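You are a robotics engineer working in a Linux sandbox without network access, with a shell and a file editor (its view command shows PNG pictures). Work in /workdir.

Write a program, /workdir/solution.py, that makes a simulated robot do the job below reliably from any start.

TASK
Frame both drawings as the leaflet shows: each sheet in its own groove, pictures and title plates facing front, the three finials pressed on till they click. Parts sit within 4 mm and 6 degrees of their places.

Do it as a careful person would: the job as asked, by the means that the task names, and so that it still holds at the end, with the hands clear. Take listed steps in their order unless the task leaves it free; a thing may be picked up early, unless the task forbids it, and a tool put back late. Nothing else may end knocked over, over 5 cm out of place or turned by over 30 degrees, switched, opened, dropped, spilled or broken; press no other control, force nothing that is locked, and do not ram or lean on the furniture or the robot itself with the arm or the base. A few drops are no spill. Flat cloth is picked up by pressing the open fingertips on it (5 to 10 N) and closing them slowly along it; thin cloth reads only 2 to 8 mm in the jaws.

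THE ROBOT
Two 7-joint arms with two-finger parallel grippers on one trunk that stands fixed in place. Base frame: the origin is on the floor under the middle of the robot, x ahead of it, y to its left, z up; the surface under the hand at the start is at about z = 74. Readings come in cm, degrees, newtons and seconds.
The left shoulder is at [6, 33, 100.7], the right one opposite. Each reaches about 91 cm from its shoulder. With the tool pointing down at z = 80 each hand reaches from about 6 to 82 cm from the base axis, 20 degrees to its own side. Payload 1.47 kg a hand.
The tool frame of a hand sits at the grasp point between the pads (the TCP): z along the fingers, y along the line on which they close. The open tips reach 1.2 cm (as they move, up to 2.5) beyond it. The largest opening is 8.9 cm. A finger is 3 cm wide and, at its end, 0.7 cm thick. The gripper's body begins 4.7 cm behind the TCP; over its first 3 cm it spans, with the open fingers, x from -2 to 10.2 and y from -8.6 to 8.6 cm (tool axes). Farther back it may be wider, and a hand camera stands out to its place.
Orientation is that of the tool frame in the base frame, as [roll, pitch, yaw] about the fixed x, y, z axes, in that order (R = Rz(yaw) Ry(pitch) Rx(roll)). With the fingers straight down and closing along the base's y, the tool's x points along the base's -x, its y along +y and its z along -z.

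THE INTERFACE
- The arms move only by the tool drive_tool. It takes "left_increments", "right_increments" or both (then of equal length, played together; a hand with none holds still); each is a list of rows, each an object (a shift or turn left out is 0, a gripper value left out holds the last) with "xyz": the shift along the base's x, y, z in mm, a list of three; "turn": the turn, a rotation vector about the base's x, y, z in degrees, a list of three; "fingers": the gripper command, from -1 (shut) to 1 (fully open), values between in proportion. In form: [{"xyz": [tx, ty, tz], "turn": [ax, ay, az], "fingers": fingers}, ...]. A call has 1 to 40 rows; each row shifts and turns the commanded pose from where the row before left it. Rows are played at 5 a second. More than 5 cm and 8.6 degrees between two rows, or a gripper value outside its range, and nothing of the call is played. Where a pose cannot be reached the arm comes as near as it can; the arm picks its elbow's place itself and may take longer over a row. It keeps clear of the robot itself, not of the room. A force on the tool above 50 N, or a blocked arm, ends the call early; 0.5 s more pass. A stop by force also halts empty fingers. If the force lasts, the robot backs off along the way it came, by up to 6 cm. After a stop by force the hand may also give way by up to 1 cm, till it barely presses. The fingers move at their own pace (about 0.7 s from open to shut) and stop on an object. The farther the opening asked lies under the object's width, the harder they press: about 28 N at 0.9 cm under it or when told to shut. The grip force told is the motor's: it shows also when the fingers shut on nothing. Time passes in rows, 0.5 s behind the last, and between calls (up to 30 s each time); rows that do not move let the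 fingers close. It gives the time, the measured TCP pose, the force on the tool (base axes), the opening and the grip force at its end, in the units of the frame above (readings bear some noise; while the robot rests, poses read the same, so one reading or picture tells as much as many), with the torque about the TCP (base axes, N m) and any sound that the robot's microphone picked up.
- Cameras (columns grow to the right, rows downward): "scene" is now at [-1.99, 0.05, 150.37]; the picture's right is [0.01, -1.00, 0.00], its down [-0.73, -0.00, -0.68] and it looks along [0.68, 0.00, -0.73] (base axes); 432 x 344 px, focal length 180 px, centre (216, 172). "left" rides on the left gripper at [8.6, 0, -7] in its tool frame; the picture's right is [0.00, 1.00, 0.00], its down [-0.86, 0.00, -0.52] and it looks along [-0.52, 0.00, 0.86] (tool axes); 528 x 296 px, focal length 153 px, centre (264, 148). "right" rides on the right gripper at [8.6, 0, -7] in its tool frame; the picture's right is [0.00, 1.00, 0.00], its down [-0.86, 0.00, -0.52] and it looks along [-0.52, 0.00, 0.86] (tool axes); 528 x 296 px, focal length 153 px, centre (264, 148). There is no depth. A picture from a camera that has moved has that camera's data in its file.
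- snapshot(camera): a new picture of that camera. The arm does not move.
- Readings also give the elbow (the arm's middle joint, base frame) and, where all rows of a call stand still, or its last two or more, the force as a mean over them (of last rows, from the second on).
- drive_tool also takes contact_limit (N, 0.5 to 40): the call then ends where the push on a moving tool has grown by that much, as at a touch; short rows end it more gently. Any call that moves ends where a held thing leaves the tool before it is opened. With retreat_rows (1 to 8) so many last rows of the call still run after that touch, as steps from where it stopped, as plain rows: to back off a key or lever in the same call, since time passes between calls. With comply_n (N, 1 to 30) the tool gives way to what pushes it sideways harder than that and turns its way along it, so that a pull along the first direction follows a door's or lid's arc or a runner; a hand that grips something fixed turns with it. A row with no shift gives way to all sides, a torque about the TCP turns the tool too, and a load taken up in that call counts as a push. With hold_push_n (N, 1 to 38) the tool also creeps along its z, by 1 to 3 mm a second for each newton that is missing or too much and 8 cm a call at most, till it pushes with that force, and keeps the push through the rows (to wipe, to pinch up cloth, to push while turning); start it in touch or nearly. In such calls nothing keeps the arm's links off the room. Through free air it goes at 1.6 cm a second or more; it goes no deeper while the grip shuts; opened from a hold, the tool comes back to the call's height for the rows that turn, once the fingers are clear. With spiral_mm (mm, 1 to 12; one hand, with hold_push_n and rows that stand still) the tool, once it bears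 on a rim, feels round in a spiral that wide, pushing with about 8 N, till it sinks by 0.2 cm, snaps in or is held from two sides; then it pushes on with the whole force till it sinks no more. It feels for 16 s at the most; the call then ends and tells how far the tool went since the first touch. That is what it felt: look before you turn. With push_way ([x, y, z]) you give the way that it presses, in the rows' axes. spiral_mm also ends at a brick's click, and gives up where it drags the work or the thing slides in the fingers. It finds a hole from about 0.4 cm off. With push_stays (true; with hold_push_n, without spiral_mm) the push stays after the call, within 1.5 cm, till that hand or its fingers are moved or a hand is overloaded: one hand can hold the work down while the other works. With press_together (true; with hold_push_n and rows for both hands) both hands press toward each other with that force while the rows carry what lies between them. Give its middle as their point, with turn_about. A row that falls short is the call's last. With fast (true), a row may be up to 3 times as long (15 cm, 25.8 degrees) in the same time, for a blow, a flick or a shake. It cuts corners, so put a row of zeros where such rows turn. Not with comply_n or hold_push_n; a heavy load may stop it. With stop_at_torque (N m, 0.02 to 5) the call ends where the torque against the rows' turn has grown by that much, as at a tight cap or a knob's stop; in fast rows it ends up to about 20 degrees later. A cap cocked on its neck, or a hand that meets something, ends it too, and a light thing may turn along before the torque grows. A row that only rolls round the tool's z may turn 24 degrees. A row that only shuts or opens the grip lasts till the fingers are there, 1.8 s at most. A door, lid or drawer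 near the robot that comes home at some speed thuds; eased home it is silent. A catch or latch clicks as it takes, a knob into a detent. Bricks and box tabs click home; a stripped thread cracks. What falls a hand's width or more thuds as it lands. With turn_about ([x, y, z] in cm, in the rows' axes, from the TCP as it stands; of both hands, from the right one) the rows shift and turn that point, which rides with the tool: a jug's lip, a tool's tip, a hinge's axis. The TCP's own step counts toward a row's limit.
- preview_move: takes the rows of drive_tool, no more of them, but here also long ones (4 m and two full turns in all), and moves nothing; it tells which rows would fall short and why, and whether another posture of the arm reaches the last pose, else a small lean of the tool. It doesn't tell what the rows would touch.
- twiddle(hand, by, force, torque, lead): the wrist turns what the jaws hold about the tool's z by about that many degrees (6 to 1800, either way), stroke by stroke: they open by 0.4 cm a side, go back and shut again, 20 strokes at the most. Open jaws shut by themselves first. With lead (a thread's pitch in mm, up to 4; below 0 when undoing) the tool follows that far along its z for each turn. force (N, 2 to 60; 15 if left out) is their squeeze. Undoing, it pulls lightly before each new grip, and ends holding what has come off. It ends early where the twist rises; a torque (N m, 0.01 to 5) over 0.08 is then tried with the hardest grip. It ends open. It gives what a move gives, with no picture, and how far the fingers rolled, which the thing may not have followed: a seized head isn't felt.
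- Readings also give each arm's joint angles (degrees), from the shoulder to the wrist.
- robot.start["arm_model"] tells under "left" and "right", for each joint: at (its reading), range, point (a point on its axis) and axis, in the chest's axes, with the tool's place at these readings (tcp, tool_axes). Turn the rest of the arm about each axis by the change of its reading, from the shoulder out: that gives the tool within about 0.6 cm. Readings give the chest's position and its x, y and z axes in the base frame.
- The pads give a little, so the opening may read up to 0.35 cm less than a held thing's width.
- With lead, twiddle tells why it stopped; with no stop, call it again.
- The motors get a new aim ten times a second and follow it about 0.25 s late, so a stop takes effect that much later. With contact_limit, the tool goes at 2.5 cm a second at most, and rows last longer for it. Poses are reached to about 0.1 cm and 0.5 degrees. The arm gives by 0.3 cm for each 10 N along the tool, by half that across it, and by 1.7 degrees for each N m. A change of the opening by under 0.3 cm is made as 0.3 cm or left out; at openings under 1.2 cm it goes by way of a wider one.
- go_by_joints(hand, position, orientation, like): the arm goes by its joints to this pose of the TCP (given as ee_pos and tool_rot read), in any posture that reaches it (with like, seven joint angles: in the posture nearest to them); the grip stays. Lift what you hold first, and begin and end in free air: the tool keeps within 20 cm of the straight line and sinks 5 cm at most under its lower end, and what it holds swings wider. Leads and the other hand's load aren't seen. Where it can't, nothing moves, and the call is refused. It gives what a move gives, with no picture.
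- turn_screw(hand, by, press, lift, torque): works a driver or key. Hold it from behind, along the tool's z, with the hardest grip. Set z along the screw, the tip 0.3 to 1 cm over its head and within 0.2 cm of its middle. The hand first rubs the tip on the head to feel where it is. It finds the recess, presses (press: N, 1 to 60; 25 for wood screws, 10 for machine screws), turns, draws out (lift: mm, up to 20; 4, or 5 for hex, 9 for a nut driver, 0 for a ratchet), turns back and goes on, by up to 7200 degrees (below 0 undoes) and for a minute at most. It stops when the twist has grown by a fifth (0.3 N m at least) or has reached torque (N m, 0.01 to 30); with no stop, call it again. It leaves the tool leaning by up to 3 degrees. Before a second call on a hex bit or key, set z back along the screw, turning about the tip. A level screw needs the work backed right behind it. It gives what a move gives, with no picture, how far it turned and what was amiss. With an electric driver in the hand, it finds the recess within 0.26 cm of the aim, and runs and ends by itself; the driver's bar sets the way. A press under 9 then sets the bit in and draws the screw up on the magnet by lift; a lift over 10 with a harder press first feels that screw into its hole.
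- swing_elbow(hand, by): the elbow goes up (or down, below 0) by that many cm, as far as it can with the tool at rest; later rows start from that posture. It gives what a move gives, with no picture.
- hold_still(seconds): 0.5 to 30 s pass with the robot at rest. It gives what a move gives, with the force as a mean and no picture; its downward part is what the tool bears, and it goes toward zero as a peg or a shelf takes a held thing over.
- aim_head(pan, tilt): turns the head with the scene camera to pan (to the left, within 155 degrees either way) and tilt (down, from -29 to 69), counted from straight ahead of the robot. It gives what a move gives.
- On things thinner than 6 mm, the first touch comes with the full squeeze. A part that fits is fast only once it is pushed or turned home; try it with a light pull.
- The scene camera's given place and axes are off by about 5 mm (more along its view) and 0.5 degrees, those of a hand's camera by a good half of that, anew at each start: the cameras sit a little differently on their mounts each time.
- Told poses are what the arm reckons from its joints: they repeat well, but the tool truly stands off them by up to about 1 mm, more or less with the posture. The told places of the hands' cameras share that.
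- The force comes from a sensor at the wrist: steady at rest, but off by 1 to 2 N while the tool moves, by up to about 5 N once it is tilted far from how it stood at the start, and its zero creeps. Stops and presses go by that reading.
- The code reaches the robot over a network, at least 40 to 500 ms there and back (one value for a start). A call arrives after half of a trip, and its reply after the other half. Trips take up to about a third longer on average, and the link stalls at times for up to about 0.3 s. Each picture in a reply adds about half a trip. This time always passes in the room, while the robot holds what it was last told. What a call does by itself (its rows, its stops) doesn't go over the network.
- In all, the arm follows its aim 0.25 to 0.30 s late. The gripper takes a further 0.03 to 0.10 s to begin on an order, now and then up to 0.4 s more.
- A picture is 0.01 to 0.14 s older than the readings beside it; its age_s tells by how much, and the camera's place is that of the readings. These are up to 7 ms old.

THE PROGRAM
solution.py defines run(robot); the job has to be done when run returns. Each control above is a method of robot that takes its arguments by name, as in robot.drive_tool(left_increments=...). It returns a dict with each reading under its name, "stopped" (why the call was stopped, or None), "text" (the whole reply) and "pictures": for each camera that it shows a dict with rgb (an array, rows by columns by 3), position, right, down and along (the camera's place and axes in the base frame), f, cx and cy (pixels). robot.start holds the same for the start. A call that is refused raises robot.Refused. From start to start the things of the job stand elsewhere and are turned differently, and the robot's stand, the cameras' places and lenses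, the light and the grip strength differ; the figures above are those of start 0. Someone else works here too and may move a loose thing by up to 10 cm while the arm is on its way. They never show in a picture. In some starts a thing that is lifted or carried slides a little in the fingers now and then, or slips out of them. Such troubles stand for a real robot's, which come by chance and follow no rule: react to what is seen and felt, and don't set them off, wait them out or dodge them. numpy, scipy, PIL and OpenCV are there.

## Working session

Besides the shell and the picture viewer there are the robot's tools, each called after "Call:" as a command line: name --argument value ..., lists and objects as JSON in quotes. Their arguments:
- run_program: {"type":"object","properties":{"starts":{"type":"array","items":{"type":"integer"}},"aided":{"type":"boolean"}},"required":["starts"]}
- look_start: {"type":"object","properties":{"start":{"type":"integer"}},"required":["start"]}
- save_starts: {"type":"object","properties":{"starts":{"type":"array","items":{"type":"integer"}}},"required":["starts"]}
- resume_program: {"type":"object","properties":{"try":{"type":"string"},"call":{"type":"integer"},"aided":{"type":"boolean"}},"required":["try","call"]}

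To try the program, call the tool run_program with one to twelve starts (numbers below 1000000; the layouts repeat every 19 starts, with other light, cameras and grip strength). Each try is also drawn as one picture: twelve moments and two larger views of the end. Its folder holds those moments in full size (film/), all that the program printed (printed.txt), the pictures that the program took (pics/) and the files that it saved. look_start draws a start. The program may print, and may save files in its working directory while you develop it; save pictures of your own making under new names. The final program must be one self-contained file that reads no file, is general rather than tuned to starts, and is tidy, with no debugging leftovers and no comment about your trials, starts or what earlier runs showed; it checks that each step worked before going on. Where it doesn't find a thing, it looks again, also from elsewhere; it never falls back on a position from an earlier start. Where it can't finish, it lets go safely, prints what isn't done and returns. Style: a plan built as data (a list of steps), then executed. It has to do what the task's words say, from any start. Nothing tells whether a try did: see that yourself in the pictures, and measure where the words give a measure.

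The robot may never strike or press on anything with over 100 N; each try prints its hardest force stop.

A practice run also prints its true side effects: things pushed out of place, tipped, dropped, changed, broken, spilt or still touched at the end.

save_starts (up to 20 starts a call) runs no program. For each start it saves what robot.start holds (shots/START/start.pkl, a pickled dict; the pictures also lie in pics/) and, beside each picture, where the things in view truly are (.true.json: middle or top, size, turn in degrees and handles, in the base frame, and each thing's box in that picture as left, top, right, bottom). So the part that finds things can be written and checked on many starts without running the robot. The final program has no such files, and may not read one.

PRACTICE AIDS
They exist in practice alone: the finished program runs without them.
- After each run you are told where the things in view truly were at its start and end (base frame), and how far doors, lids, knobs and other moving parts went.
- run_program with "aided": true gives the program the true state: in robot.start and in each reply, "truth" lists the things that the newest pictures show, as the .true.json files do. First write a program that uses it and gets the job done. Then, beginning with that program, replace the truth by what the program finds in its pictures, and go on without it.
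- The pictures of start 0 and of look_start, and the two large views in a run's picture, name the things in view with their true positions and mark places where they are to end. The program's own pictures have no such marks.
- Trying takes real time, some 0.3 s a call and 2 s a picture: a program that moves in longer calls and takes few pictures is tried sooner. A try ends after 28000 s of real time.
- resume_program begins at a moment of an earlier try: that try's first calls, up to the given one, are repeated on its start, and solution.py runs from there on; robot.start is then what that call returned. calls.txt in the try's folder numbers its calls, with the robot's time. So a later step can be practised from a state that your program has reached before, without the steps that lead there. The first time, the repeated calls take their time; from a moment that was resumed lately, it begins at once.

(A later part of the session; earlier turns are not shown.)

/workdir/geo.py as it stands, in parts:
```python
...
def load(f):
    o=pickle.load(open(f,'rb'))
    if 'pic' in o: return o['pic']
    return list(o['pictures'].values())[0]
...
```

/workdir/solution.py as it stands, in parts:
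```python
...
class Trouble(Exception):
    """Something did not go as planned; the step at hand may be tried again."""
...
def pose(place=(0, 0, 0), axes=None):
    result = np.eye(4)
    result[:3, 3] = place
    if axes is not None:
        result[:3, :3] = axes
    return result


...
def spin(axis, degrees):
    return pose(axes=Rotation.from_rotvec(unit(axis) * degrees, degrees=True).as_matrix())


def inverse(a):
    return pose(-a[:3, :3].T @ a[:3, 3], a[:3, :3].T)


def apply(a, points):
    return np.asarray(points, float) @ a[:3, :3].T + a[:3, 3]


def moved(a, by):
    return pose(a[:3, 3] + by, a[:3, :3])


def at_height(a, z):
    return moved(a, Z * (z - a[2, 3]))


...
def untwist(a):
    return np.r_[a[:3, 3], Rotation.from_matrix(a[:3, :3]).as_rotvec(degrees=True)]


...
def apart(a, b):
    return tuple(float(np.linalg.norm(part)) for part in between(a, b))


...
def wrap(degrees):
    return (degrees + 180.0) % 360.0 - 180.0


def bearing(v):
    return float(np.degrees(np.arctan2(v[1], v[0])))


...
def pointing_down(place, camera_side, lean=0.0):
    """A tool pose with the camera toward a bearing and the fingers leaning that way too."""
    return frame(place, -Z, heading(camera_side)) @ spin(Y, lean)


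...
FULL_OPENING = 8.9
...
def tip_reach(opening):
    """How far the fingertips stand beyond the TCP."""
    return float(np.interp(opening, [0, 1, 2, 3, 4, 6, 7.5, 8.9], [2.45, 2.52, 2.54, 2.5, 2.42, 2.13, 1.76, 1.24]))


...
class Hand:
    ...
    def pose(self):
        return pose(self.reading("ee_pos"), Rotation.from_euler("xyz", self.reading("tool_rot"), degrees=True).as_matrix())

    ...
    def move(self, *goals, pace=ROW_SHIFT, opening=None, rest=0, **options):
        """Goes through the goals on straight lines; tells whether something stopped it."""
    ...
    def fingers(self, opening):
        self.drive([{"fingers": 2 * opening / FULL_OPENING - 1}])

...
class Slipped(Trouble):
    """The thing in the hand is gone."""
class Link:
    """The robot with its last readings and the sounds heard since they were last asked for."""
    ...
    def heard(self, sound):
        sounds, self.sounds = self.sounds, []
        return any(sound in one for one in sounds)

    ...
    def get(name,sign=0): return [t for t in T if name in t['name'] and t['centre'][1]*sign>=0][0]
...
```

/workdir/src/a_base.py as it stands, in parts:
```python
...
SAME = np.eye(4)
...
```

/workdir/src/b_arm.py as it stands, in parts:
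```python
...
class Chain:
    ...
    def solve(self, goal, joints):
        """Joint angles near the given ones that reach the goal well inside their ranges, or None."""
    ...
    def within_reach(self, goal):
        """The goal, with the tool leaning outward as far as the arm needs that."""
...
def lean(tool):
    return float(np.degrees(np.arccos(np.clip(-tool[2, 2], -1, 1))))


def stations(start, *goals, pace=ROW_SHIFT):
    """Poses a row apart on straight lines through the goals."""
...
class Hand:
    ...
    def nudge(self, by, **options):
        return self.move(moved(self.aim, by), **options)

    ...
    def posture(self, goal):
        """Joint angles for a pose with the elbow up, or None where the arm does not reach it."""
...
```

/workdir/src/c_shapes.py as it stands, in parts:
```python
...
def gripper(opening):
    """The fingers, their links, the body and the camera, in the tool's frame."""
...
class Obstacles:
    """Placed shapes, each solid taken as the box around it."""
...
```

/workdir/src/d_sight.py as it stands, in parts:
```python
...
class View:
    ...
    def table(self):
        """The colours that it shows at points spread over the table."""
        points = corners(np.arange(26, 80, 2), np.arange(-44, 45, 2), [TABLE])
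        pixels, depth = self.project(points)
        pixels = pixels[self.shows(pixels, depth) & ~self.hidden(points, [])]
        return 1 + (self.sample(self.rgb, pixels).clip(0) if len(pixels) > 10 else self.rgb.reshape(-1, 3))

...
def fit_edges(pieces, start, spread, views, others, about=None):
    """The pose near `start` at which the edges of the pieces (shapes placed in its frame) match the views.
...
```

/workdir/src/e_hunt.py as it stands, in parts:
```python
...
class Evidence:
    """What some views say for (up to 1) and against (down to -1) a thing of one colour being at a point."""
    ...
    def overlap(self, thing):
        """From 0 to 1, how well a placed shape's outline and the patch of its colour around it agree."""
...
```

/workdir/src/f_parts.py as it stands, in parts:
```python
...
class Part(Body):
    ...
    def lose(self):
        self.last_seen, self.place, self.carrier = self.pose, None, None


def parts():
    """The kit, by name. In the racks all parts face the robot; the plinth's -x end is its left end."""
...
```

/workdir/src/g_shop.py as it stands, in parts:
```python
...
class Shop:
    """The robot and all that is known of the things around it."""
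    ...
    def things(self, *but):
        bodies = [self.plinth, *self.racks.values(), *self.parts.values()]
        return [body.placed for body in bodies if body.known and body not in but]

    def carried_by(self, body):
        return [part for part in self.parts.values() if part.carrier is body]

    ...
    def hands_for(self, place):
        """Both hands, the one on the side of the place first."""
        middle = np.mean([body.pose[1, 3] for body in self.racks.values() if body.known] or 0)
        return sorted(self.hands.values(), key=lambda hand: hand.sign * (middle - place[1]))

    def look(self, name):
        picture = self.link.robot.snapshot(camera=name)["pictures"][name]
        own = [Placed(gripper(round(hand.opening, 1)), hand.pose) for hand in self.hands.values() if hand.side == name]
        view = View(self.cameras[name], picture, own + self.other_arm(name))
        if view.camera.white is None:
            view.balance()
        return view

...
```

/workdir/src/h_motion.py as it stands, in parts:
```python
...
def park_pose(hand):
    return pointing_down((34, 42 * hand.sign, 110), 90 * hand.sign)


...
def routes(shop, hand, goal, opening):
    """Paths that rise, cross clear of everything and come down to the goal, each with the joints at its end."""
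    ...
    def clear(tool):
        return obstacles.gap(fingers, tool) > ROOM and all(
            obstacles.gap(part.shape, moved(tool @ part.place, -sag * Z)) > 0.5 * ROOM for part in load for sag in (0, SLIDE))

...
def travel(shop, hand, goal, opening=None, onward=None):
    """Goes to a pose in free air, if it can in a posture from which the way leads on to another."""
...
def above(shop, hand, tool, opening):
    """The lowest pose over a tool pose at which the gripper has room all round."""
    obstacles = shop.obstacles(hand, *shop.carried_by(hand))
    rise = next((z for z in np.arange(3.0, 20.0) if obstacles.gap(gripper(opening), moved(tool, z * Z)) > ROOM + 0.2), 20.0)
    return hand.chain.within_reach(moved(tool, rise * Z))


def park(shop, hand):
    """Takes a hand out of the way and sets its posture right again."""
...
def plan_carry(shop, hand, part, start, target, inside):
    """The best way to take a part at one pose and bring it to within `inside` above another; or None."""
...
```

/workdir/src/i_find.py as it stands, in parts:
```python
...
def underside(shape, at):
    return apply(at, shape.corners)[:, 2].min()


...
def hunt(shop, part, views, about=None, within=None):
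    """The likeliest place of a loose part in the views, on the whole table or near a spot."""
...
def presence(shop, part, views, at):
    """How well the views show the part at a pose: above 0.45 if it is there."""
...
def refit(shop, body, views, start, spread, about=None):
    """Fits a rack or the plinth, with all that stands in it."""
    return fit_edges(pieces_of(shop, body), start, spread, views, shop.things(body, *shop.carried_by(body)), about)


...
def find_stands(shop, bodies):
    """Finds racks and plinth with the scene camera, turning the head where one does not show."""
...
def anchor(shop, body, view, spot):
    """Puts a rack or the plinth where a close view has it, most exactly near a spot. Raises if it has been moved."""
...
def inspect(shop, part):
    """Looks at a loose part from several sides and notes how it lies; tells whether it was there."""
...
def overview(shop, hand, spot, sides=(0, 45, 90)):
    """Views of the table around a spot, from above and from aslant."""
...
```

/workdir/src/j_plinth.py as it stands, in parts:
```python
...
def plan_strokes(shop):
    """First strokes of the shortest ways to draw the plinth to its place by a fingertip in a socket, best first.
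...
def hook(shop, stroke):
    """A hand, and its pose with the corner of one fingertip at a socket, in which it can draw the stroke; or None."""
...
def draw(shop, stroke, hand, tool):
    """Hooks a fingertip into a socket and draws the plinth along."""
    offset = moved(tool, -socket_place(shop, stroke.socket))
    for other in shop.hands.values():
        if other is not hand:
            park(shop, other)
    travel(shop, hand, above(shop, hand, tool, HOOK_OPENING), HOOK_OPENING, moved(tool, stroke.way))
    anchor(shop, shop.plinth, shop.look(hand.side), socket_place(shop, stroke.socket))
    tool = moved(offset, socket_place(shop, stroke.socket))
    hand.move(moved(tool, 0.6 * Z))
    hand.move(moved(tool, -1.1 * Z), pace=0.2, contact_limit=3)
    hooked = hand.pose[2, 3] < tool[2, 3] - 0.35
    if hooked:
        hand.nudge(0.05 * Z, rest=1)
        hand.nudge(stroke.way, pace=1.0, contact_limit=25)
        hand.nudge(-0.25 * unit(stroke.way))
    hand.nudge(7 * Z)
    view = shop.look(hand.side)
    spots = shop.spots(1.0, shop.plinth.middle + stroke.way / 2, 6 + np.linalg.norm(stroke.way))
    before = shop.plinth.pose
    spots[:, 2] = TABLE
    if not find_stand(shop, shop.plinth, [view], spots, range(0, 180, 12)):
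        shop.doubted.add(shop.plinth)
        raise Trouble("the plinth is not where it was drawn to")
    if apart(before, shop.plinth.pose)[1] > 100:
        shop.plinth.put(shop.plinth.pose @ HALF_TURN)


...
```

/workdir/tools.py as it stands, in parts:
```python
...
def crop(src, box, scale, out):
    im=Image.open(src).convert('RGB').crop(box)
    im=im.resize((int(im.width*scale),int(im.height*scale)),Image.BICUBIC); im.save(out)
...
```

```bash
cd /workdir && python - <<'E'
s=open('src/j_plinth.py').read()
s=s.replace('''    before = shop.plinth.pose
''','').replace('''    if apart(before, shop.plinth.pose)[1] > 100:
        shop.plinth.put(shop.plinth.pose @ HALF_TURN)
''','')
open('src/j_plinth.py','w').write(s)
E
cat > src/k_fit.py <<'E'


# ---------------------------------------------------------------------------- taking and fitting parts

def seat_of(shop, part):
    return shop.plinth.pose @ part.seat


def locate(shop, part):
    """Makes sure of where a part is before it is reached for."""
    if part.known and (part.carrier is not None or inspect(shop, part)):
        return
    if part.known:
        part.lose()
    spot = part.last_seen[:3, 3]
    hand = shop.hands_for(spot)[0]
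    views = overview(shop, hand, spot)
    for carrier, place in ((shop.racks[part.side], part.home), (shop.plinth, part.seat)):
        if apart(carrier.pose @ place, part.last_seen)[0] < 22 and presence(shop, part, views, carrier.pose @ place) > 0.55:
            part.put(carrier.pose @ place, carrier)
            return
    for wider in (None, *shop.hands.values()):
        if wider is not None:
            park(shop, hand)
            hand = wider
            views += [view for x in (45, 68) for view in overview(shop, hand, (x, 28 * hand.sign), (0, 90))]
        seen = hunt(shop, part, views, *((spot, 26) if wider is None else ()))
        if seen.merit > 0.45:
            part.put(seen.pose)
            if inspect(shop, part):
                return
            part.lose()
    raise Trouble(f"the {part.name} is not to be found")


def best_carry(shop, part, start, target, inside):
    """Tries the hand on the part's side, and the other one where that is awkward."""
    best = None
    for extra, hand in zip((0, 12), shop.hands_for(apply(start, part.shape.middle))):
        if best is None or best.cost > 30:
            carry = plan_carry(shop, hand, part, start, target, inside)
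            if carry is not None and (best is None or carry.cost + extra < best.cost):
                best = carry._replace(cost=carry.cost + extra)
    return best


def free_places(shop, part, hand):
    """Poses in which a part can rest on the table near a hand, clear of all else."""
    others = Obstacles(shop.things(part))
    for rest, yaw in itertools.product(part.kind.rests + [levelled_off(part.pose)], range(0, 360, 45)):
        at = spin(Z, yaw) @ rest @ pose(-part.shape.middle)
        at = moved(at, (TABLE - underside(part.shape, at)) * Z)
        spots = [moved(at, (x, y * hand.sign, 0)) for x, y in ((38, 32), (36, 42), (36, 24), (46, 46))]
        yield from [spot for spot in spots if others.gap(part.shape, spot) > 3.5][:1]


def levelled_off(at):
    """The turn of a pose, with whichever of its axes is most nearly upright set quite upright."""
    up = np.sign(at[2, :3]) * (np.abs(at[2, :3]) == np.abs(at[2, :3]).max())
    return pose(axes=Rotation.align_vectors([Z], [up])[0].as_matrix())


def stopover(shop, part):
    """A carry to a place on the table from which the part can be taken to its seat, and that place; or None."""
    hand, best = shop.hands_for(part.middle)[0], (np.inf, None)
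    for place in free_places(shop, part, hand):
        if part.shape is POST and place[2, 2] > 0.9:
            continue
        first = plan_carry(shop, hand, part, part.pose, place, 0.3)
        if first is not None and first.cost < best[0]:
            second = plan_carry(shop, hand, part, place, seat_of(shop, part), part.kind.inside)
            if second is not None and first.cost + second.cost < best[0]:
                best = (first.cost + second.cost, (first, place))
    return best[1]


def confirm(shop, part, view):
    """Corrects a part's place by a view from just above it. Raises if it is no longer there."""
    if part.carrier is not None:
        anchor(shop, part.carrier, view, part.middle)
        there = presence(shop, part, [view], part.pose) > 0.3
    else:
        fit = fit_edges([(part.shape, SAME)], part.pose, [0.12, 0.12, 0.05, 0.3, 0.3, 1.0], [view], shop.things(part), pose(part.middle))
        there = Evidence([view], part.shape.colours[0], shop.things(part)).overlap(Placed(part.shape, fit.pose)) * fit.share > 0.15
        part.put(fit.pose)
    if not there:
        part.lose()
        raise Trouble(f"the {part.name} is not where it was")


def take(shop, part, carry):
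    """Grips a part and lifts it out."""
    hand, hold = carry.hand, carry.hold
    grip = inverse(part.pose) @ carry.take
    for other in shop.hands.values():
        if other is not hand:
            park(shop, other)
    travel(shop, hand, above(shop, hand, carry.take, hold.opening), hold.opening, at_height(carry.leave, carry.take[2, 3] + 10))
    confirm(shop, part, shop.look(hand.side))
    goal = part.pose @ grip
    hand.move(*map(hand.chain.within_reach, stations(hand.aim, at_height(goal, hand.aim[2, 3] - 1.2), pace=1.0)))
    hand.move(*map(hand.chain.within_reach, stations(hand.aim, goal, pace=0.5)[:-1]), goal, contact_limit=5)
    if hand.pose[2, 3] < goal[2, 3] + 0.35:
        hand.fingers(0)
        if abs(hand.opening - hold.width) < min(0.4, 0.6 * hold.width):
            part.place, part.carrier = inverse(grip), hand
            hand.nudge(2.0 * Z, pace=0.7)
            return
        hand.fingers(hold.opening)
    part.shunned.append(goal)
    hand.move(above(shop, hand, goal, hold.opening))
    part.lose()
    raise Trouble(f"the {part.name} could not be gripped")


def check_grip(hand, part):
    if hand.opening < 0.12:
        raise Slipped(f"the {hand.side} hand lost the {part.name}")


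def measure(shop, hand, part):
    """Looks at the frame and at how the part sits in the fingers."""
    check_grip(hand, part)
    mouth = apply(seat_of(shop, part), (part.kind.mouth + part.shape.low[2]) * Z)
    views = [shop.look(hand.side)]
    anchor(shop, shop.plinth, views[0], mouth)
    if part.shape.radius > 8 and part.kind is not TOP_RAIL:
        scene = shop.look("scene")
        fit = refit(shop, shop.plinth, [scene], shop.plinth.pose, [0.15, 0.15, 0.15, 0.02, 0.02, 0.02], pose(mouth))
        if fit.share > 0.5:
            scene.camera.offset = inverse(scene.told) @ shop.plinth.pose @ inverse(fit.pose) @ scene.pose
            views.append(scene)
    others, pieces = shop.things(part), [(part.shape, SAME)]
    spread = [0.1, 0.04, 0.25, 0.3, np.degrees(0.2 / part.shape.radius), 0.3]
    fits = [(fit_edges(pieces, moved(part.pose, -slide * Z), spread, views, others, hand.pose), slide)
            for slide in (0, 0.5, 1.0, 1.5, 2.0, 2.5)]
    fit, _ = max(fits, key=lambda pair: pair[0].support * (1 - 0.03 * (pair[1] > 0)))
    if fit.share > 0.3:
        part.put(fit.pose, hand)


def aim_over_seat(shop, hand, part, height, offset=(0, 0)):
    """The pose to tell the hand so that its part stands this high over the seat."""
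    seat = seat_of(shop, part)
    target = min((seat @ turn for turn in part.kind.alike), key=lambda at: apart(at, part.pose)[1])
    return moved(target, seat[:3, :3] @ (*offset, height)) @ inverse(part.pose) @ hand.aim


def height_over_seat(shop, part):
    return (inverse(seat_of(shop, part)) @ part.pose)[2, 3]


def lowest_height(shop, hand, part):
    """How near to its seat the part can be brought before the fingers meet something."""
    obstacles = shop.obstacles(hand, part)
    return next((z for z in np.arange(-0.3, part.kind.mouth, 0.1)
                 if obstacles.gap(gripper(round(hand.opening, 1)), aim_over_seat(shop, hand, part, z)) > 0.1), part.kind.mouth)


def insert(shop, hand, part, carry):
    """Brings the held part over its seat and lowers it in; where it meets a rim, tries beside that spot."""
    kind = part.kind
    hover = moved(carry.leave, (kind.mouth + SLIDE + 1.0) * Z)
    travel(shop, hand, above(shop, hand, moved(hover, -3 * Z), carry.hold.opening))
    measure(shop, hand, part)
    hand.move(aim_over_seat(shop, hand, part, kind.mouth + 1.0), pace=1.0, contact_limit=5)
    rings = sorted(itertools.product(range(-2, 3), repeat=2), key=lambda step: np.hypot(step[0], 1.1 * step[1]))
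    for count, step in enumerate([(0, 0)] + rings[:13]):
        if count < 2 or count % 4 == 2:
            hand.move(rest=1)
            measure(shop, hand, part)
        offset = np.multiply(step, kind.play)
        floor = lowest_height(shop, hand, part)
        hand.move(aim_over_seat(shop, hand, part, kind.mouth + 0.35, offset), pace=1.0, rest=1)
        first = max(floor, kind.mouth - 1.2)
        met = hand.move(aim_over_seat(shop, hand, part, first, offset), pace=0.2, contact_limit=3.5)
        if not met and first > floor:
            hand.nudge((floor - first) * Z, pace=0.5 if first - floor > 2 else 0.2, contact_limit=6)
        check_grip(hand, part)
        if height_over_seat(shop, part) < kind.inside:
            return
        hand.nudge((kind.mouth + 0.7 - height_over_seat(shop, part)) * Z, pace=1.0)
    raise Trouble(f"the {part.name} does not go in")


def let_go(shop, hand, opening):
    hand.fingers(opening)
    hand.nudge(1.5 * Z, pace=0.7)
    hand.move(above(shop, hand, hand.aim, opening), rest=1)


def set_down(shop, hand, part, place, opening):
    """Lowers the held part onto the table."""
    goal = place @ inverse(part.place)
    travel(shop, hand, above(shop, hand, moved(goal, 1.5 * Z), opening))
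    hand.move(moved(goal, -0.5 * Z), pace=0.25, contact_limit=3)
    check_grip(hand, part)
    part.put(place)
    let_go(shop, hand, opening)


def check_seated(shop, hand, part):
    view = shop.look(hand.side)
    anchor(shop, shop.plinth, view, part.middle)
    if presence(shop, part, [view], part.pose) < 0.3:
        part.lose()
        raise Trouble(f"the {part.name} is not in its place")


def fit_part(shop, name):
    """Takes a part from where it is and puts it into its seat."""
    part = shop.parts[name]
    for _ in range(3):
        locate(shop, part)
        if part.carrier is shop.plinth:
            return
        carry = best_carry(shop, part, part.pose, seat_of(shop, part), part.kind.inside)
        if carry is not None:
            break
        detour = stopover(shop, part)
        if detour is None:
            raise Trouble(f"the {name} cannot be taken as it lies")
        take(shop, part, detour[0])
        set_down(shop, detour[0].hand, part, detour[1], detour[0].hold.opening)
    else:
        raise Trouble(f"the {name} does not come to lie well")
    take(shop, part, carry)
    insert(shop, carry.hand, part, carry)
    part.place, part.carrier = part.seat, shop.plinth
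    let_go(shop, carry.hand, carry.hold.opening)
    check_seated(shop, carry.hand, part)


def press_finial(shop, name):
    """Presses a finial down with the shut fingertips till it clicks."""
    part = shop.parts[name]
    top = apply(part.pose, FINIAL.high[2] * Z)
    hand = shop.hands_for(top + 3 * SIGNS[part.side] * Y)[0]
    for other in shop.hands.values():
        if other is not hand:
            park(shop, other)
    touch = pointing_down(top + tip_reach(0) * Z, bearing(top - hand.chain.points[0]))
    travel(shop, hand, above(shop, hand, touch, 3.0), 3.0)
    check_seated(shop, hand, part)
    touch = pose(apply(part.pose, FINIAL.high[2] * Z) + tip_reach(0) * Z, touch[:3, :3])
    hand.move(moved(touch, 1.2 * Z), opening=0.0, rest=3)
    free = hand.force
    shop.link.heard("snap")
    hand.move(moved(touch, -0.6 * Z), pace=0.2, contact_limit=3)
    start, clicked = hand.pose, False
    for _ in range(16):
        clicked, push = shop.link.heard("snap"), (hand.force - free)[2]
        if clicked or push > 46.5 or hand.pose[2, 3] < touch[2, 3] - 1.5:
            break
        drift = (start[:3, 3] - hand.pose[:3, 3]) * (1, 1, 0)
        hand.nudge(drift - np.clip((48 - push) * 0.04, 0.1, 0.4) * Z, pace=0.12, rest=1)
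    hand.move(moved(start, 0.5 * Z), pace=0.7)
    hand.move(above(shop, hand, start, 0.0))
    if not clicked:
        raise Trouble(f"the {name} did not click")
E
cat > src/z_plan.py <<'E'


# ---------------------------------------------------------------------------- the plan

Step = namedtuple("Step", "words action arguments")
TRIES = 5


def clear_hands(shop):
    for hand in shop.hands.values():
        park(shop, hand)


def make_plan():
    """The leaflet's steps in their order."""
    def fit(name):
        return Step(f"fit the {name}", fit_part, (name,))

    steps = [Step("find the kit", survey, ()), Step("set the plinth ready", bring_plinth, ())]
    steps += [fit(f"{place} post") for place in ("left", "right", "middle")]
    steps += [fit(f"{side} {layer}") for layer in ("backing", "drawing", "mount", "pane") for side in SIGNS]
    steps += [fit("rail")]
    for place in ("right", "middle", "left"):
        steps += [fit(f"{place} finial"), Step(f"press the {place} finial home", press_finial, (f"{place} finial",))]
    steps += [fit(f"{side} title plate") for side in SIGNS]
    return steps + [Step("take the hands clear", clear_hands, ())]


def regain(shop):
    """After trouble: empties the hands safely, takes them out of the way and looks for what has been moved."""
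    for hand in shop.hands.values():
        hand.aim = hand.pose
        for part in shop.carried_by(hand):
            if hand.opening < 0.12:
                part.lose()
            else:
                hand.nudge((part.kind.mouth + 1) * Z * 0.3)
                place = next(free_places(shop, part, hand))
                set_down(shop, hand, part, place, min(hand.opening + 2, FULL_OPENING))
    clear_hands(shop)
    if shop.doubted:
        find_stands(shop, shop.doubted)
        shop.doubted.clear()


def attempt(shop, step):
    """Does one step, trying again after trouble; tells whether it is done."""
    for _ in range(TRIES):
        try:
            step.action(shop, *step.arguments)
            return True
        except Trouble as trouble:
            print(f"{step.words}: {trouble}")
        try:
            regain(shop)
        except Trouble as trouble:
            print(f"{step.words}: {trouble}")
    return False


def run(robot):
    shop, steps = Shop(robot), make_plan()
    for index, step in enumerate(steps):
        if not attempt(shop, step):
            print("Not done: " + "; ".join(left.words for left in steps[index:]))
            return
    print("The frame is built.")
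E
cat > devlog.py <<'E'


# ---- dev logging
import pickle as _pk, time as _tm, traceback as _tb
np.set_printoptions(precision=2,suppress=True,linewidth=200)
_LOG=open('log.txt','w'); _N=[0,0]; _S=[None]
def _log(*a): print(*a,file=_LOG,flush=True)
def _state(shop):
    def car(b): return None if b.carrier is None else getattr(b.carrier,'name',None) or b.carrier.side
    return {'bodies':{b.name:(b.place,car(b),getattr(b,'last_seen',None)) for b in [shop.plinth,*shop.racks.values(),*shop.parts.values()]},
            'cams':{n:(c.offset,c.white) for n,c in shop.cameras.items()},'aims':{n:h.aim for n,h in shop.hands.items()}}
_call=Link.call
def _c(self,name,**k):
    _N[1]+=1; o=_call(self,name,**k); sd=k.get('hand') or ('left' if 'left_increments' in k else 'right'); rows=k.get(sd+'_increments',[])
    _log(f"   c{_N[1]} t{o['t']:.1f} {name[:5]} {sd[0]} n{len(rows)}",o[sd+'_ee_pos'],'F',o[sd+'_contact_force'],'op',o[sd+'_opening'],(o['stopped'] or '')[:45],o.get('heard') or '')
    return o
Link.call=_c
def _look(self,name):
    _S[0]=self; got={}
    rb=self.link.robot
    class P:
        def snapshot(_,camera): got['o']=rb.snapshot(camera=camera); return got['o']
    self.link.robot=P()
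    try: v=_look0(self,name)
    finally: self.link.robot=rb
    _N[0]+=1; _N[1]+=1; v.n=_N[0]; v.truth=got['o'].get('truth'); _T[0]=v.truth
    _pk.dump({'pic':got['o']['pictures'][name],'cam':name,'last':{k:x for k,x in self.link.last.items() if k not in('pictures','arm_model')},'truth':v.truth,'state':_state(self)},open(f'v{_N[0]:03d}.pkl','wb'))
    _log(f'   c{_N[1]} view {_N[0]} {name}'); return v
_look0=Shop.look; Shop.look=_look; _T=[None]
def _err(b):
    if not _T[0] or not b.known: return ''
    key={'drawing':'study','pane':'pane','plate':'plate','plinth':'plinth'}.get(getattr(getattr(b,'kind',None),'name','plinth'),getattr(getattr(b,'kind',None),'name',''))
    m=b.middle if b.shape is not PLINTH else apply(b.pose,-1.2*Z); c=[t for t in _T[0] if key in t['name']]
    if not c: return ''
    t=min(c,key=lambda t:np.linalg.norm(m-t['centre'])); return f"err {m-t['centre']} yaw {wrap(bearing(b.pose[:3,0])-t['yaw']):.1f} tilt {t['tilt']}"
def _wrap(name,fmt):
    f=globals()[name]
    def g(*a,**k):
        t0=_tm.process_time(); pre=fmt(a,None,True) if fmt.__code__.co_argcount==3 else None
        try: r=f(*a,**k)
        except Trouble as e: _log(f' !{name}: {e}'); raise
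        _log(f' {name}',fmt(a,r,pre) if fmt.__code__.co_argcount==3 else fmt(a,r),f'[{_tm.process_time()-t0:.1f}s]'); return r
    globals()[name]=g
_wrap('anchor',lambda a,r:f'{a[1].name} share {r.share:.2f} sup {r.support:.0f} at {a[1].pose[:3,3]} {bearing(a[1].pose[:3,0]):.1f} '+(_err(a[1]) if a[1].shape is PLINTH else ''))
_wrap('presence',lambda a,r:f'{a[1].name} {r:.2f}')
_wrap('hunt',lambda a,r:f'{a[1].name} {r.merit:.2f} {apply(r.pose,a[1].shape.middle)} up {r.pose[2,:3]}')
_wrap('best_way_round',lambda a,r:f'{a[1].name} {r.merit:.2f} {apply(r.pose,a[1].shape.middle)} up {r.pose[2,:3]}')
_wrap('stripes',lambda a,r:f'{r}')
_wrap('inspect',lambda a,r:f'{a[1].name} {r} '+_err(a[1]))
_wrap('find_stand',lambda a,r:f'{a[1].name} {r} '+(f'{a[1].pose[:3,3]} {bearing(a[1].pose[:3,0]):.1f}' if r else ''))
_wrap('learn_mount',lambda a,r:f'{untwist(a[1][0].camera.offset)}')
_wrap('draw',lambda a,r:f'{a[1]} {a[2].side}')
_wrap('best_carry',lambda a,r:r and f'{r.hand.side} cost {r.cost:.1f} hold {r.hold.cost} w {r.hold.width} cam {bearing(r.take[:3,0]):.0f} lean {lean(r.take):.0f} -> {bearing(r.leave[:3,0]):.0f} {lean(r.leave):.0f} floor {r.floor:.1f}')
_wrap('measure',lambda a,r,pre:a[2].place.copy() if pre is True else f'{a[2].name} moved in tool {untwist(a[2].place@inverse(pre))} over seat {untwist(inverse(seat_of(a[0],a[2]))@a[2].pose)[:5]} '+_err(a[2]))
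_attempt=attempt
def attempt(shop,step):
    _log('STEP',step.words,f'c{_N[1]}'); _pk.dump(_state(shop),open(f'state_c{_N[1]}.pkl','wb')); return _attempt(shop,step)
_run=run
def run(robot):
    _pk.dump({k:v for k,v in robot.start.items() if k!='pictures'},open('start.pkl','wb'))
    try: _run(robot)
    except Exception: print(_tb.format_exc()[-900:]); _log(_tb.format_exc())
    print('calls',_N[1],'views',_N[0],'cpu',round(_tm.process_time()))
E
cat > mk.sh <<'E'
#!/bin/bash
# usage: mk.sh [extra.py ...]  -> solution.py (sources + logging)
cat src/[a-z]_*.py devlog.py "$@" > solution.py
E
./mk.sh; python -c "import ast;ast.parse(open('solution.py').read())"; python -m pyflakes solution.py 2>&1 | head; wc -l src/*
```

```text
python3.13: No module named pyflakes
  110 src/a_base.py
  199 src/b_arm.py
  220 src/c_shapes.py
  232 src/d_sight.py
   73 src/e_hunt.py
  101 src/f_parts.py
   64 src/g_shop.py
  157 src/h_motion.py
  237 src/i_find.py
  130 src/j_plinth.py
  260 src/k_fit.py
   67 src/z_plan.py
 1850 total
```

Call:
run_program --starts '[2]' --aided true

```text
start 2: the program ran to its end; ended at 53 s after 26 calls; force stops 0; side effects: none; picture: runs/015_start2/film.png
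truly, at the start (base frame, cm): frame plinth middle [57.7, -1.2, 75.2], turned -174.0 degrees; end post middle [64.0, 29.0, 82.9], turned -90.0 degrees; middle post middle [64.0, 23.2, 82.9], turned -90.0 degrees; end post middle [64.0, -23.0, 82.9], turned 90.0 degrees; glazing pane middle [60.5, 39.0, 81.1], turned -90.0 degrees; window mount middle [55.8, 39.0, 81.2], turned -90.0 degrees; pot study middle [51.5, 39.0, 81.1], turned -90.0 degrees; backing board middle [65.0, 39.0, 81.1], turned -90.0 degrees; gold title plate middle [51.5, 29.0, 76.4], turned -90.0 degrees; glazing pane middle [60.5, -33.0, 81.1], turned -90.0 degrees; window mount middle [55.8, -33.0, 81.2], turned -90.0 degrees; leaf study middle [51.5, -33.0, 81.1], turned -90.0 degrees; backing board middle [65.0, -33.0, 81.1], turned -90.0 degrees; silver title plate middle [51.5, -23.0, 76.4], turned -90.0 degrees; top rail middle [62.0, -17.1, 77.2], turned 0.0 degrees; finial middle [57.0, 29.0, 77.3], turned -90.0 degrees
truly, at the end (base frame, cm): frame plinth middle [57.7, -1.2, 75.2], turned -174.0 degrees; end post middle [64.0, 29.0, 82.9], turned -90.0 degrees; middle post middle [64.0, 23.2, 82.9], turned -90.0 degrees; end post middle [64.0, -23.0, 82.9], turned 90.0 degrees; glazing pane middle [60.5, 39.0, 81.1], turned -90.0 degrees; window mount middle [55.8, 39.0, 81.2], turned -90.0 degrees; pot study middle [51.5, 39.0, 81.1], turned -90.0 degrees; backing board middle [65.0, 39.0, 81.1], turned -90.0 degrees; gold title plate middle [51.5, 29.0, 76.4], turned -90.0 degrees; glazing pane middle [60.5, -33.0, 81.1], turned -90.0 degrees; window mount middle [55.8, -33.0, 81.2], turned -90.0 degrees; leaf study middle [51.5, -33.0, 81.1], turned -90.0 degrees; backing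 board middle [65.0, -33.0, 81.1], turned -90.0 degrees; silver title plate middle [51.5, -23.0, 76.4], turned -90.0 degrees; top rail middle [62.0, -17.1, 77.2], turned 0.0 degrees; finial middle [57.0, 29.0, 77.3], turned -90.0 degrees
set the plinth ready: the left hand finds no way to [45. -2. 83.]
set the plinth ready: the left hand finds no way to [45. -2. 83.]
set the plinth ready: the left hand finds no way to [45. -2. 83.]
set the plinth ready: the left hand finds no way to [45. -2. 83.]
set the plinth ready: the left hand finds no way to [45. -2. 83.]
Not done: set the plinth ready; fit the left post; fit the right post; fit the middle post; fit the left backing; fit the right backing; fit the left drawing; fit the right drawing; fit the left mount; fit the right mount; fit the left pane; fit the right pane; fit the rail; fit the right finial; press the right finial home; fit the middle finial; press the middle finial home; fit the left finial; press the left finial home; fit the left title plate; fit the right title plate; take the hands clear
calls 26 views 11 cpu 13
```

```bash
cd /workdir; grep -v presence runs/015_start2/log.txt | head -50; cat runs/015_start2/calls.txt | head -5
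```

```text
STEP find the kit c0
   c1 t1.9 go_by l n0 [33.97, 41.93, 110.01] F [0.0, -0.2, 0.1] op 8.87  
   c2 t7.0 go_by r n0 [33.95, -42.01, 110.0] F [-0.2, 0.0, 0.1] op 8.87  
   c3 view 1 scene
 find_stand left rack True [60.7  32.58 75.8 ] 0.7 [0.4s]
 find_stand right rack True [ 61.48 -27.27  75.8 ] 0.6 [0.4s]
 find_stand plinth True [56.77 -1.62 76.4 ] -173.5 [0.2s]
   c4 view 2 left
   c5 t11.1 drive l n9 [51.21, 28.64, 100.0] F [0.0, 0.0, 0.0] op 8.87  
   c6 view 3 left
   c7 t13.8 drive l n9 [50.72, 32.0, 99.97] F [0.0, 0.0, 0.0] op 8.87  
   c8 view 4 left
   c9 t16.5 drive l n9 [53.69, 32.54, 100.0] F [0.1, -0.3, 0.0] op 8.87  
   c10 view 5 left
   c11 t19.6 drive l n11 [54.61, 26.74, 99.93] F [0.0, -0.3, 0.0] op 8.87  
   c12 view 6 left
   c13 t24.9 drive l n22 [34.11, 42.08, 110.07] F [0.0, -0.2, 0.0] op 8.87  
 learn_mount [-0.4  -0.22 -0.2   0.17  0.1  -0.17] [0.9s]
   c14 view 7 right
   c15 t28.7 drive r n10 [52.04, -23.26, 99.95] F [-0.3, 0.0, 0.0] op 8.87  
   c16 view 8 right
   c17 t31.4 drive r n9 [51.51, -26.69, 100.04] F [-0.3, -0.2, -0.3] op 8.87  
   c18 view 9 right
   c19 t34.3 drive r n9 [54.48, -27.21, 99.99] F [-0.1, -0.1, -0.2] op 8.87  
   c20 view 10 right
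   c21 t37.4 drive r n11 [55.4, -21.37, 100.0] F [-0.1, -0.2, 0.0] op 8.87  
   c22 view 11 right
   c23 t42.7 drive r n22 [34.09, -41.86, 110.04] F [-0.2, 0.0, 0.2] op 8.87  
 learn_mount [-0.01  0.07  0.02  0.05  0.22 -0.03] [0.9s]
 learn_mount [-0.15 -0.17 -0.08  0.27 -0.12  0.6 ] [0.2s]
STEP set the plinth ready c23
 !draw: the left hand finds no way to [45. -2. 83.]
   c24 t47.9 drive l n4 [33.99, 41.96, 109.95] F [0.0, -0.1, 0.0] op 8.87  
   c25 t49.4 drive r n4 [34.0, -42.1, 110.04] F [0.0, 0.0, 0.0] op 8.87  
 !draw: the left hand finds no way to [45. -2. 83.]
   c26 t52.5 drive r n4 [34.02, -41.93, 109.95] F [0.2, 0.0, 0.1] op 8.87  
 !draw: the left hand finds no way to [45. -2. 83.]
 !draw: the left hand finds no way to [45. -2. 83.]
 !draw: the left hand finds no way to [45. -2. 83.]
1 1.9 s go_by_joints
2 7.0 s go_by_joints
3 7.2 s snapshot
4 8.5 s snapshot
5 11.1 s drive_tool
```

```bash
cd /workdir && cat >> dv.py <<'E'
def restore(sh,st):
    B={b.name:b for b in [sh.plinth,*sh.racks.values(),*sh.parts.values()]}; B.update(sh.hands)
    for n,(pl,car,ls) in st['bodies'].items():
        B[n].place=pl; B[n].carrier=B.get(car); B[n].last_seen=ls
    for n,(o,w) in st['cams'].items(): sh.cameras[n].offset=o; sh.cameras[n].white=w
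    for n,a in st['aims'].items(): sh.hands[n].aim=a
def rdir(r): return glob.glob(f'/workdir/runs/{r}')[0] if '_' in str(r) else glob.glob(f'/workdir/runs/{int(r):03d}_*')[0]
def replay(r,n,state=None):
    """shop as it was when view n was taken, and that view"""
    d=rdir(r); o=pickle.load(open(f'{d}/v{n:03d}.pkl','rb'))
    class Rb:
        start=pickle.load(open(f'{d}/start.pkl','rb'))
        class Refused(Exception): pass
        def snapshot(self,camera): return {'pictures':{camera:o['pic']}}
    sh=Shop(Rb()); sh.link.last=dict(o['last']); restore(sh,o['state']); v=sh.look(o['cam']); v.truth=o['truth']; v.n=n
    if state is not None: restore(sh,pickle.load(open(f'{d}/state_c{state}.pkl','rb')))
    return sh,v
def setpose(sh,h,g,q=None):
    q=h.posture(g) if q is None else q
    l=sh.link.last; l[h.side+'_ee_pos']=g[:3,3]; l[h.side+'_tool_rot']=Rotation.from_matrix(g[:3,:3]).as_euler('xyz',degrees=True); l[h.side+'_joint angles']=q; h.aim=g
def parked(sh):
    for h in sh.hands.values(): setpose(sh,h,park_pose(h))
def raw(r,n,crop=None,sc=2):
    im=Image.fromarray(pickle.load(open(f'{rdir(r)}/v{n:03d}.pkl','rb'))['pic']['rgb'])
    if crop: im=im.crop(crop)
    im=im.resize((int(im.width*sc),int(im.height*sc)),Image.BICUBIC); ImageDraw.Draw(im).text((3,3),f'{r} v{n}',fill='red'); return im
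E
cat > t/r1.py <<'E'
from dv import *
sh,v=replay(15,11,23); parked(sh)
S=plan_strokes(sh); h,tool=hook(sh,S[0]); g=above(sh,h,tool,5.); print(S[0],h.side,bearing(tool[:3,0]),lean(tool),h.posture(g),h.posture(moved(tool,S[0].way)))
q=h.joints
for p in stations(h.aim,at_height(g,110),g):
    q=h.chain.solve(h.chain.within_reach(p),q); print(p[:3,3],q)
    if q is None: break
E
./py t/r1.py
```

```text
Stroke(socket=np.int64(1), way=array([ 0.63, -5.97,  0.  ])) left -14.510818699069858 46.92048285812908 [ 65.33  19.   -11.55 126.51 -72.62  41.74 108.75] [ 72.78  31.21 -16.48 114.52 -64.92  40.71 106.64]
[ 34.79  38.87 110.  ] [-15.09 -37.58   3.93 128.5   -0.37  86.47  71.64]
[ 35.58  35.74 110.  ] [-12.34 -39.19   7.89 129.93  -0.78  84.16  71.12]
[ 36.37  32.61 110.  ] [ -9.69 -40.01  11.86 130.8   -1.34  81.77  70.61]
[ 37.16  29.48 110.  ] [ -7.22 -40.07  15.83 131.15  -2.15  79.28  70.08]
[ 37.95  26.35 110.  ] [ -5.05 -39.45  19.79 131.02  -3.3   76.71  69.52]
[ 38.74  23.22 110.  ] [ -3.25 -38.19  23.74 130.46  -4.86  74.08  68.94]
[ 39.53  20.09 110.  ] [ -1.88 -36.4   27.67 129.52  -6.9   71.43  68.32]
[ 40.32  16.96 110.  ] [ -0.99 -34.14  31.62 128.25  -9.47  68.81  67.69]
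[ 41.11  13.83 110.  ] [ -0.6  -31.48  35.61 126.66 -12.6   66.26  67.05]
[ 41.89  10.7  110.  ] [ -0.74 -28.44  39.7  124.8  -16.37  63.86  66.44]
[ 42.68   7.57 110.  ] [ -1.41 -25.03  43.96 122.65 -20.83  61.7   65.88]
[ 43.47   4.44 110.  ] [ -2.61 -21.17  48.52 120.22 -26.1   59.89  65.44]
[ 44.26   1.32 110.  ] [ -4.33 -16.68  53.51 117.48 -32.37  58.66  65.19]
[ 45.05  -1.81 110.  ] [ -6.45 -11.15  59.19 114.35 -40.06  58.43  65.27]
[ 45.05  -1.81 106.1 ] [ -7.83  -8.86  61.56 118.45 -44.5   55.57  71.17]
[ 45.05  -1.81 102.21] [ -9.62  -4.52  64.81 121.52 -51.24  54.41  78.49]
[45.05 -1.81 98.31] [-10.25   2.73  67.59 123.5  -60.61  56.11  87.1 ]
[45.05 -1.81 94.42] [ -7.65  11.15  67.01 124.77 -70.12  59.54  95.17]
[45.05 -1.81 90.52] [ -3.31  18.25  63.61 125.6  -77.77  62.17 101.76]
[45.05 -1.81 86.63] [  0.91  24.58  59.6  125.9  -84.28  64.17 107.39]
[45.05 -1.81 82.73] [  4.72  30.6   55.56 125.59 -90.12  65.83 112.36]
```

```bash
cd /workdir && cat >> t/r1.py <<'E'
print([(len(p),q) for p,q in routes(sh,h,g,5.)])
ob=sh.obstacles(h); print([round(ob.gap(gripper(8.9),p),1) for p in stations(h.aim,at_height(g,110),g)])
for st in S[:8]:
    w=hook(sh,st); print(st,w and (w[0].side,round(bearing(w[1][:3,0])),w[0].posture(w[1])))
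E
./py t/r1.py | tail -10
```

```text
[(20, array([  2.91,  32.04,  57.83, 125.6 , -91.09,  67.42, 112.34]))]
[4.0, 4.0, 4.0, 4.0, 4.0, 4.0, 4.0, 4.0, 4.0, 4.0, 4.0, 4.0, 4.0, 4.0, 4.0, 4.0, 4.0, 4.0, 4.0, 4.0, 3.1]
Stroke(socket=np.int64(1), way=array([ 0.63, -5.97,  0.  ])) ('left', -15, array([ 67.15,  23.62, -13.82, 125.6 , -75.02,  39.39, 113.23]))
Stroke(socket=np.int64(-1), way=array([-4.  ,  6.93,  0.  ])) ('left', 25, array([ 47.33,  67.6 , -12.94,  50.2 , -36.52,  72.66,  89.81]))
Stroke(socket=np.int64(-1), way=array([-22.65,  16.46,   0.  ])) ('left', 25, array([ 47.33,  67.6 , -12.94,  50.2 , -36.52,  72.66,  89.81]))
Stroke(socket=np.int64(-1), way=array([-21.03,  15.28,   0.  ])) ('left', 25, array([ 47.33,  67.6 , -12.94,  50.2 , -36.52,  72.66,  89.81]))
Stroke(socket=np.int64(1), way=array([-4.85, -3.53,  0.  ])) ('right', -45, array([ 59.12,  36.42,  -6.5 , 101.45, -32.64,  76.87, 124.25]))
Stroke(socket=np.int64(-1), way=array([-1.25, 11.93,  0.  ])) ('left', 5, array([ 50.01,  53.64, -17.77,  78.22, -45.56,  45.76,  86.27]))
Stroke(socket=np.int64(1), way=array([-9.71, -7.05,  0.  ])) ('right', -45, array([ 59.12,  36.42,  -6.5 , 101.45, -32.64,  76.87, 124.25]))
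Stroke(socket=np.int64(1), way=array([-5.  , -8.66,  0.  ])) ('right', -25, array([ 62.27,  28.23,  -8.48, 116.29, -45.83,  63.18, 119.56]))
```

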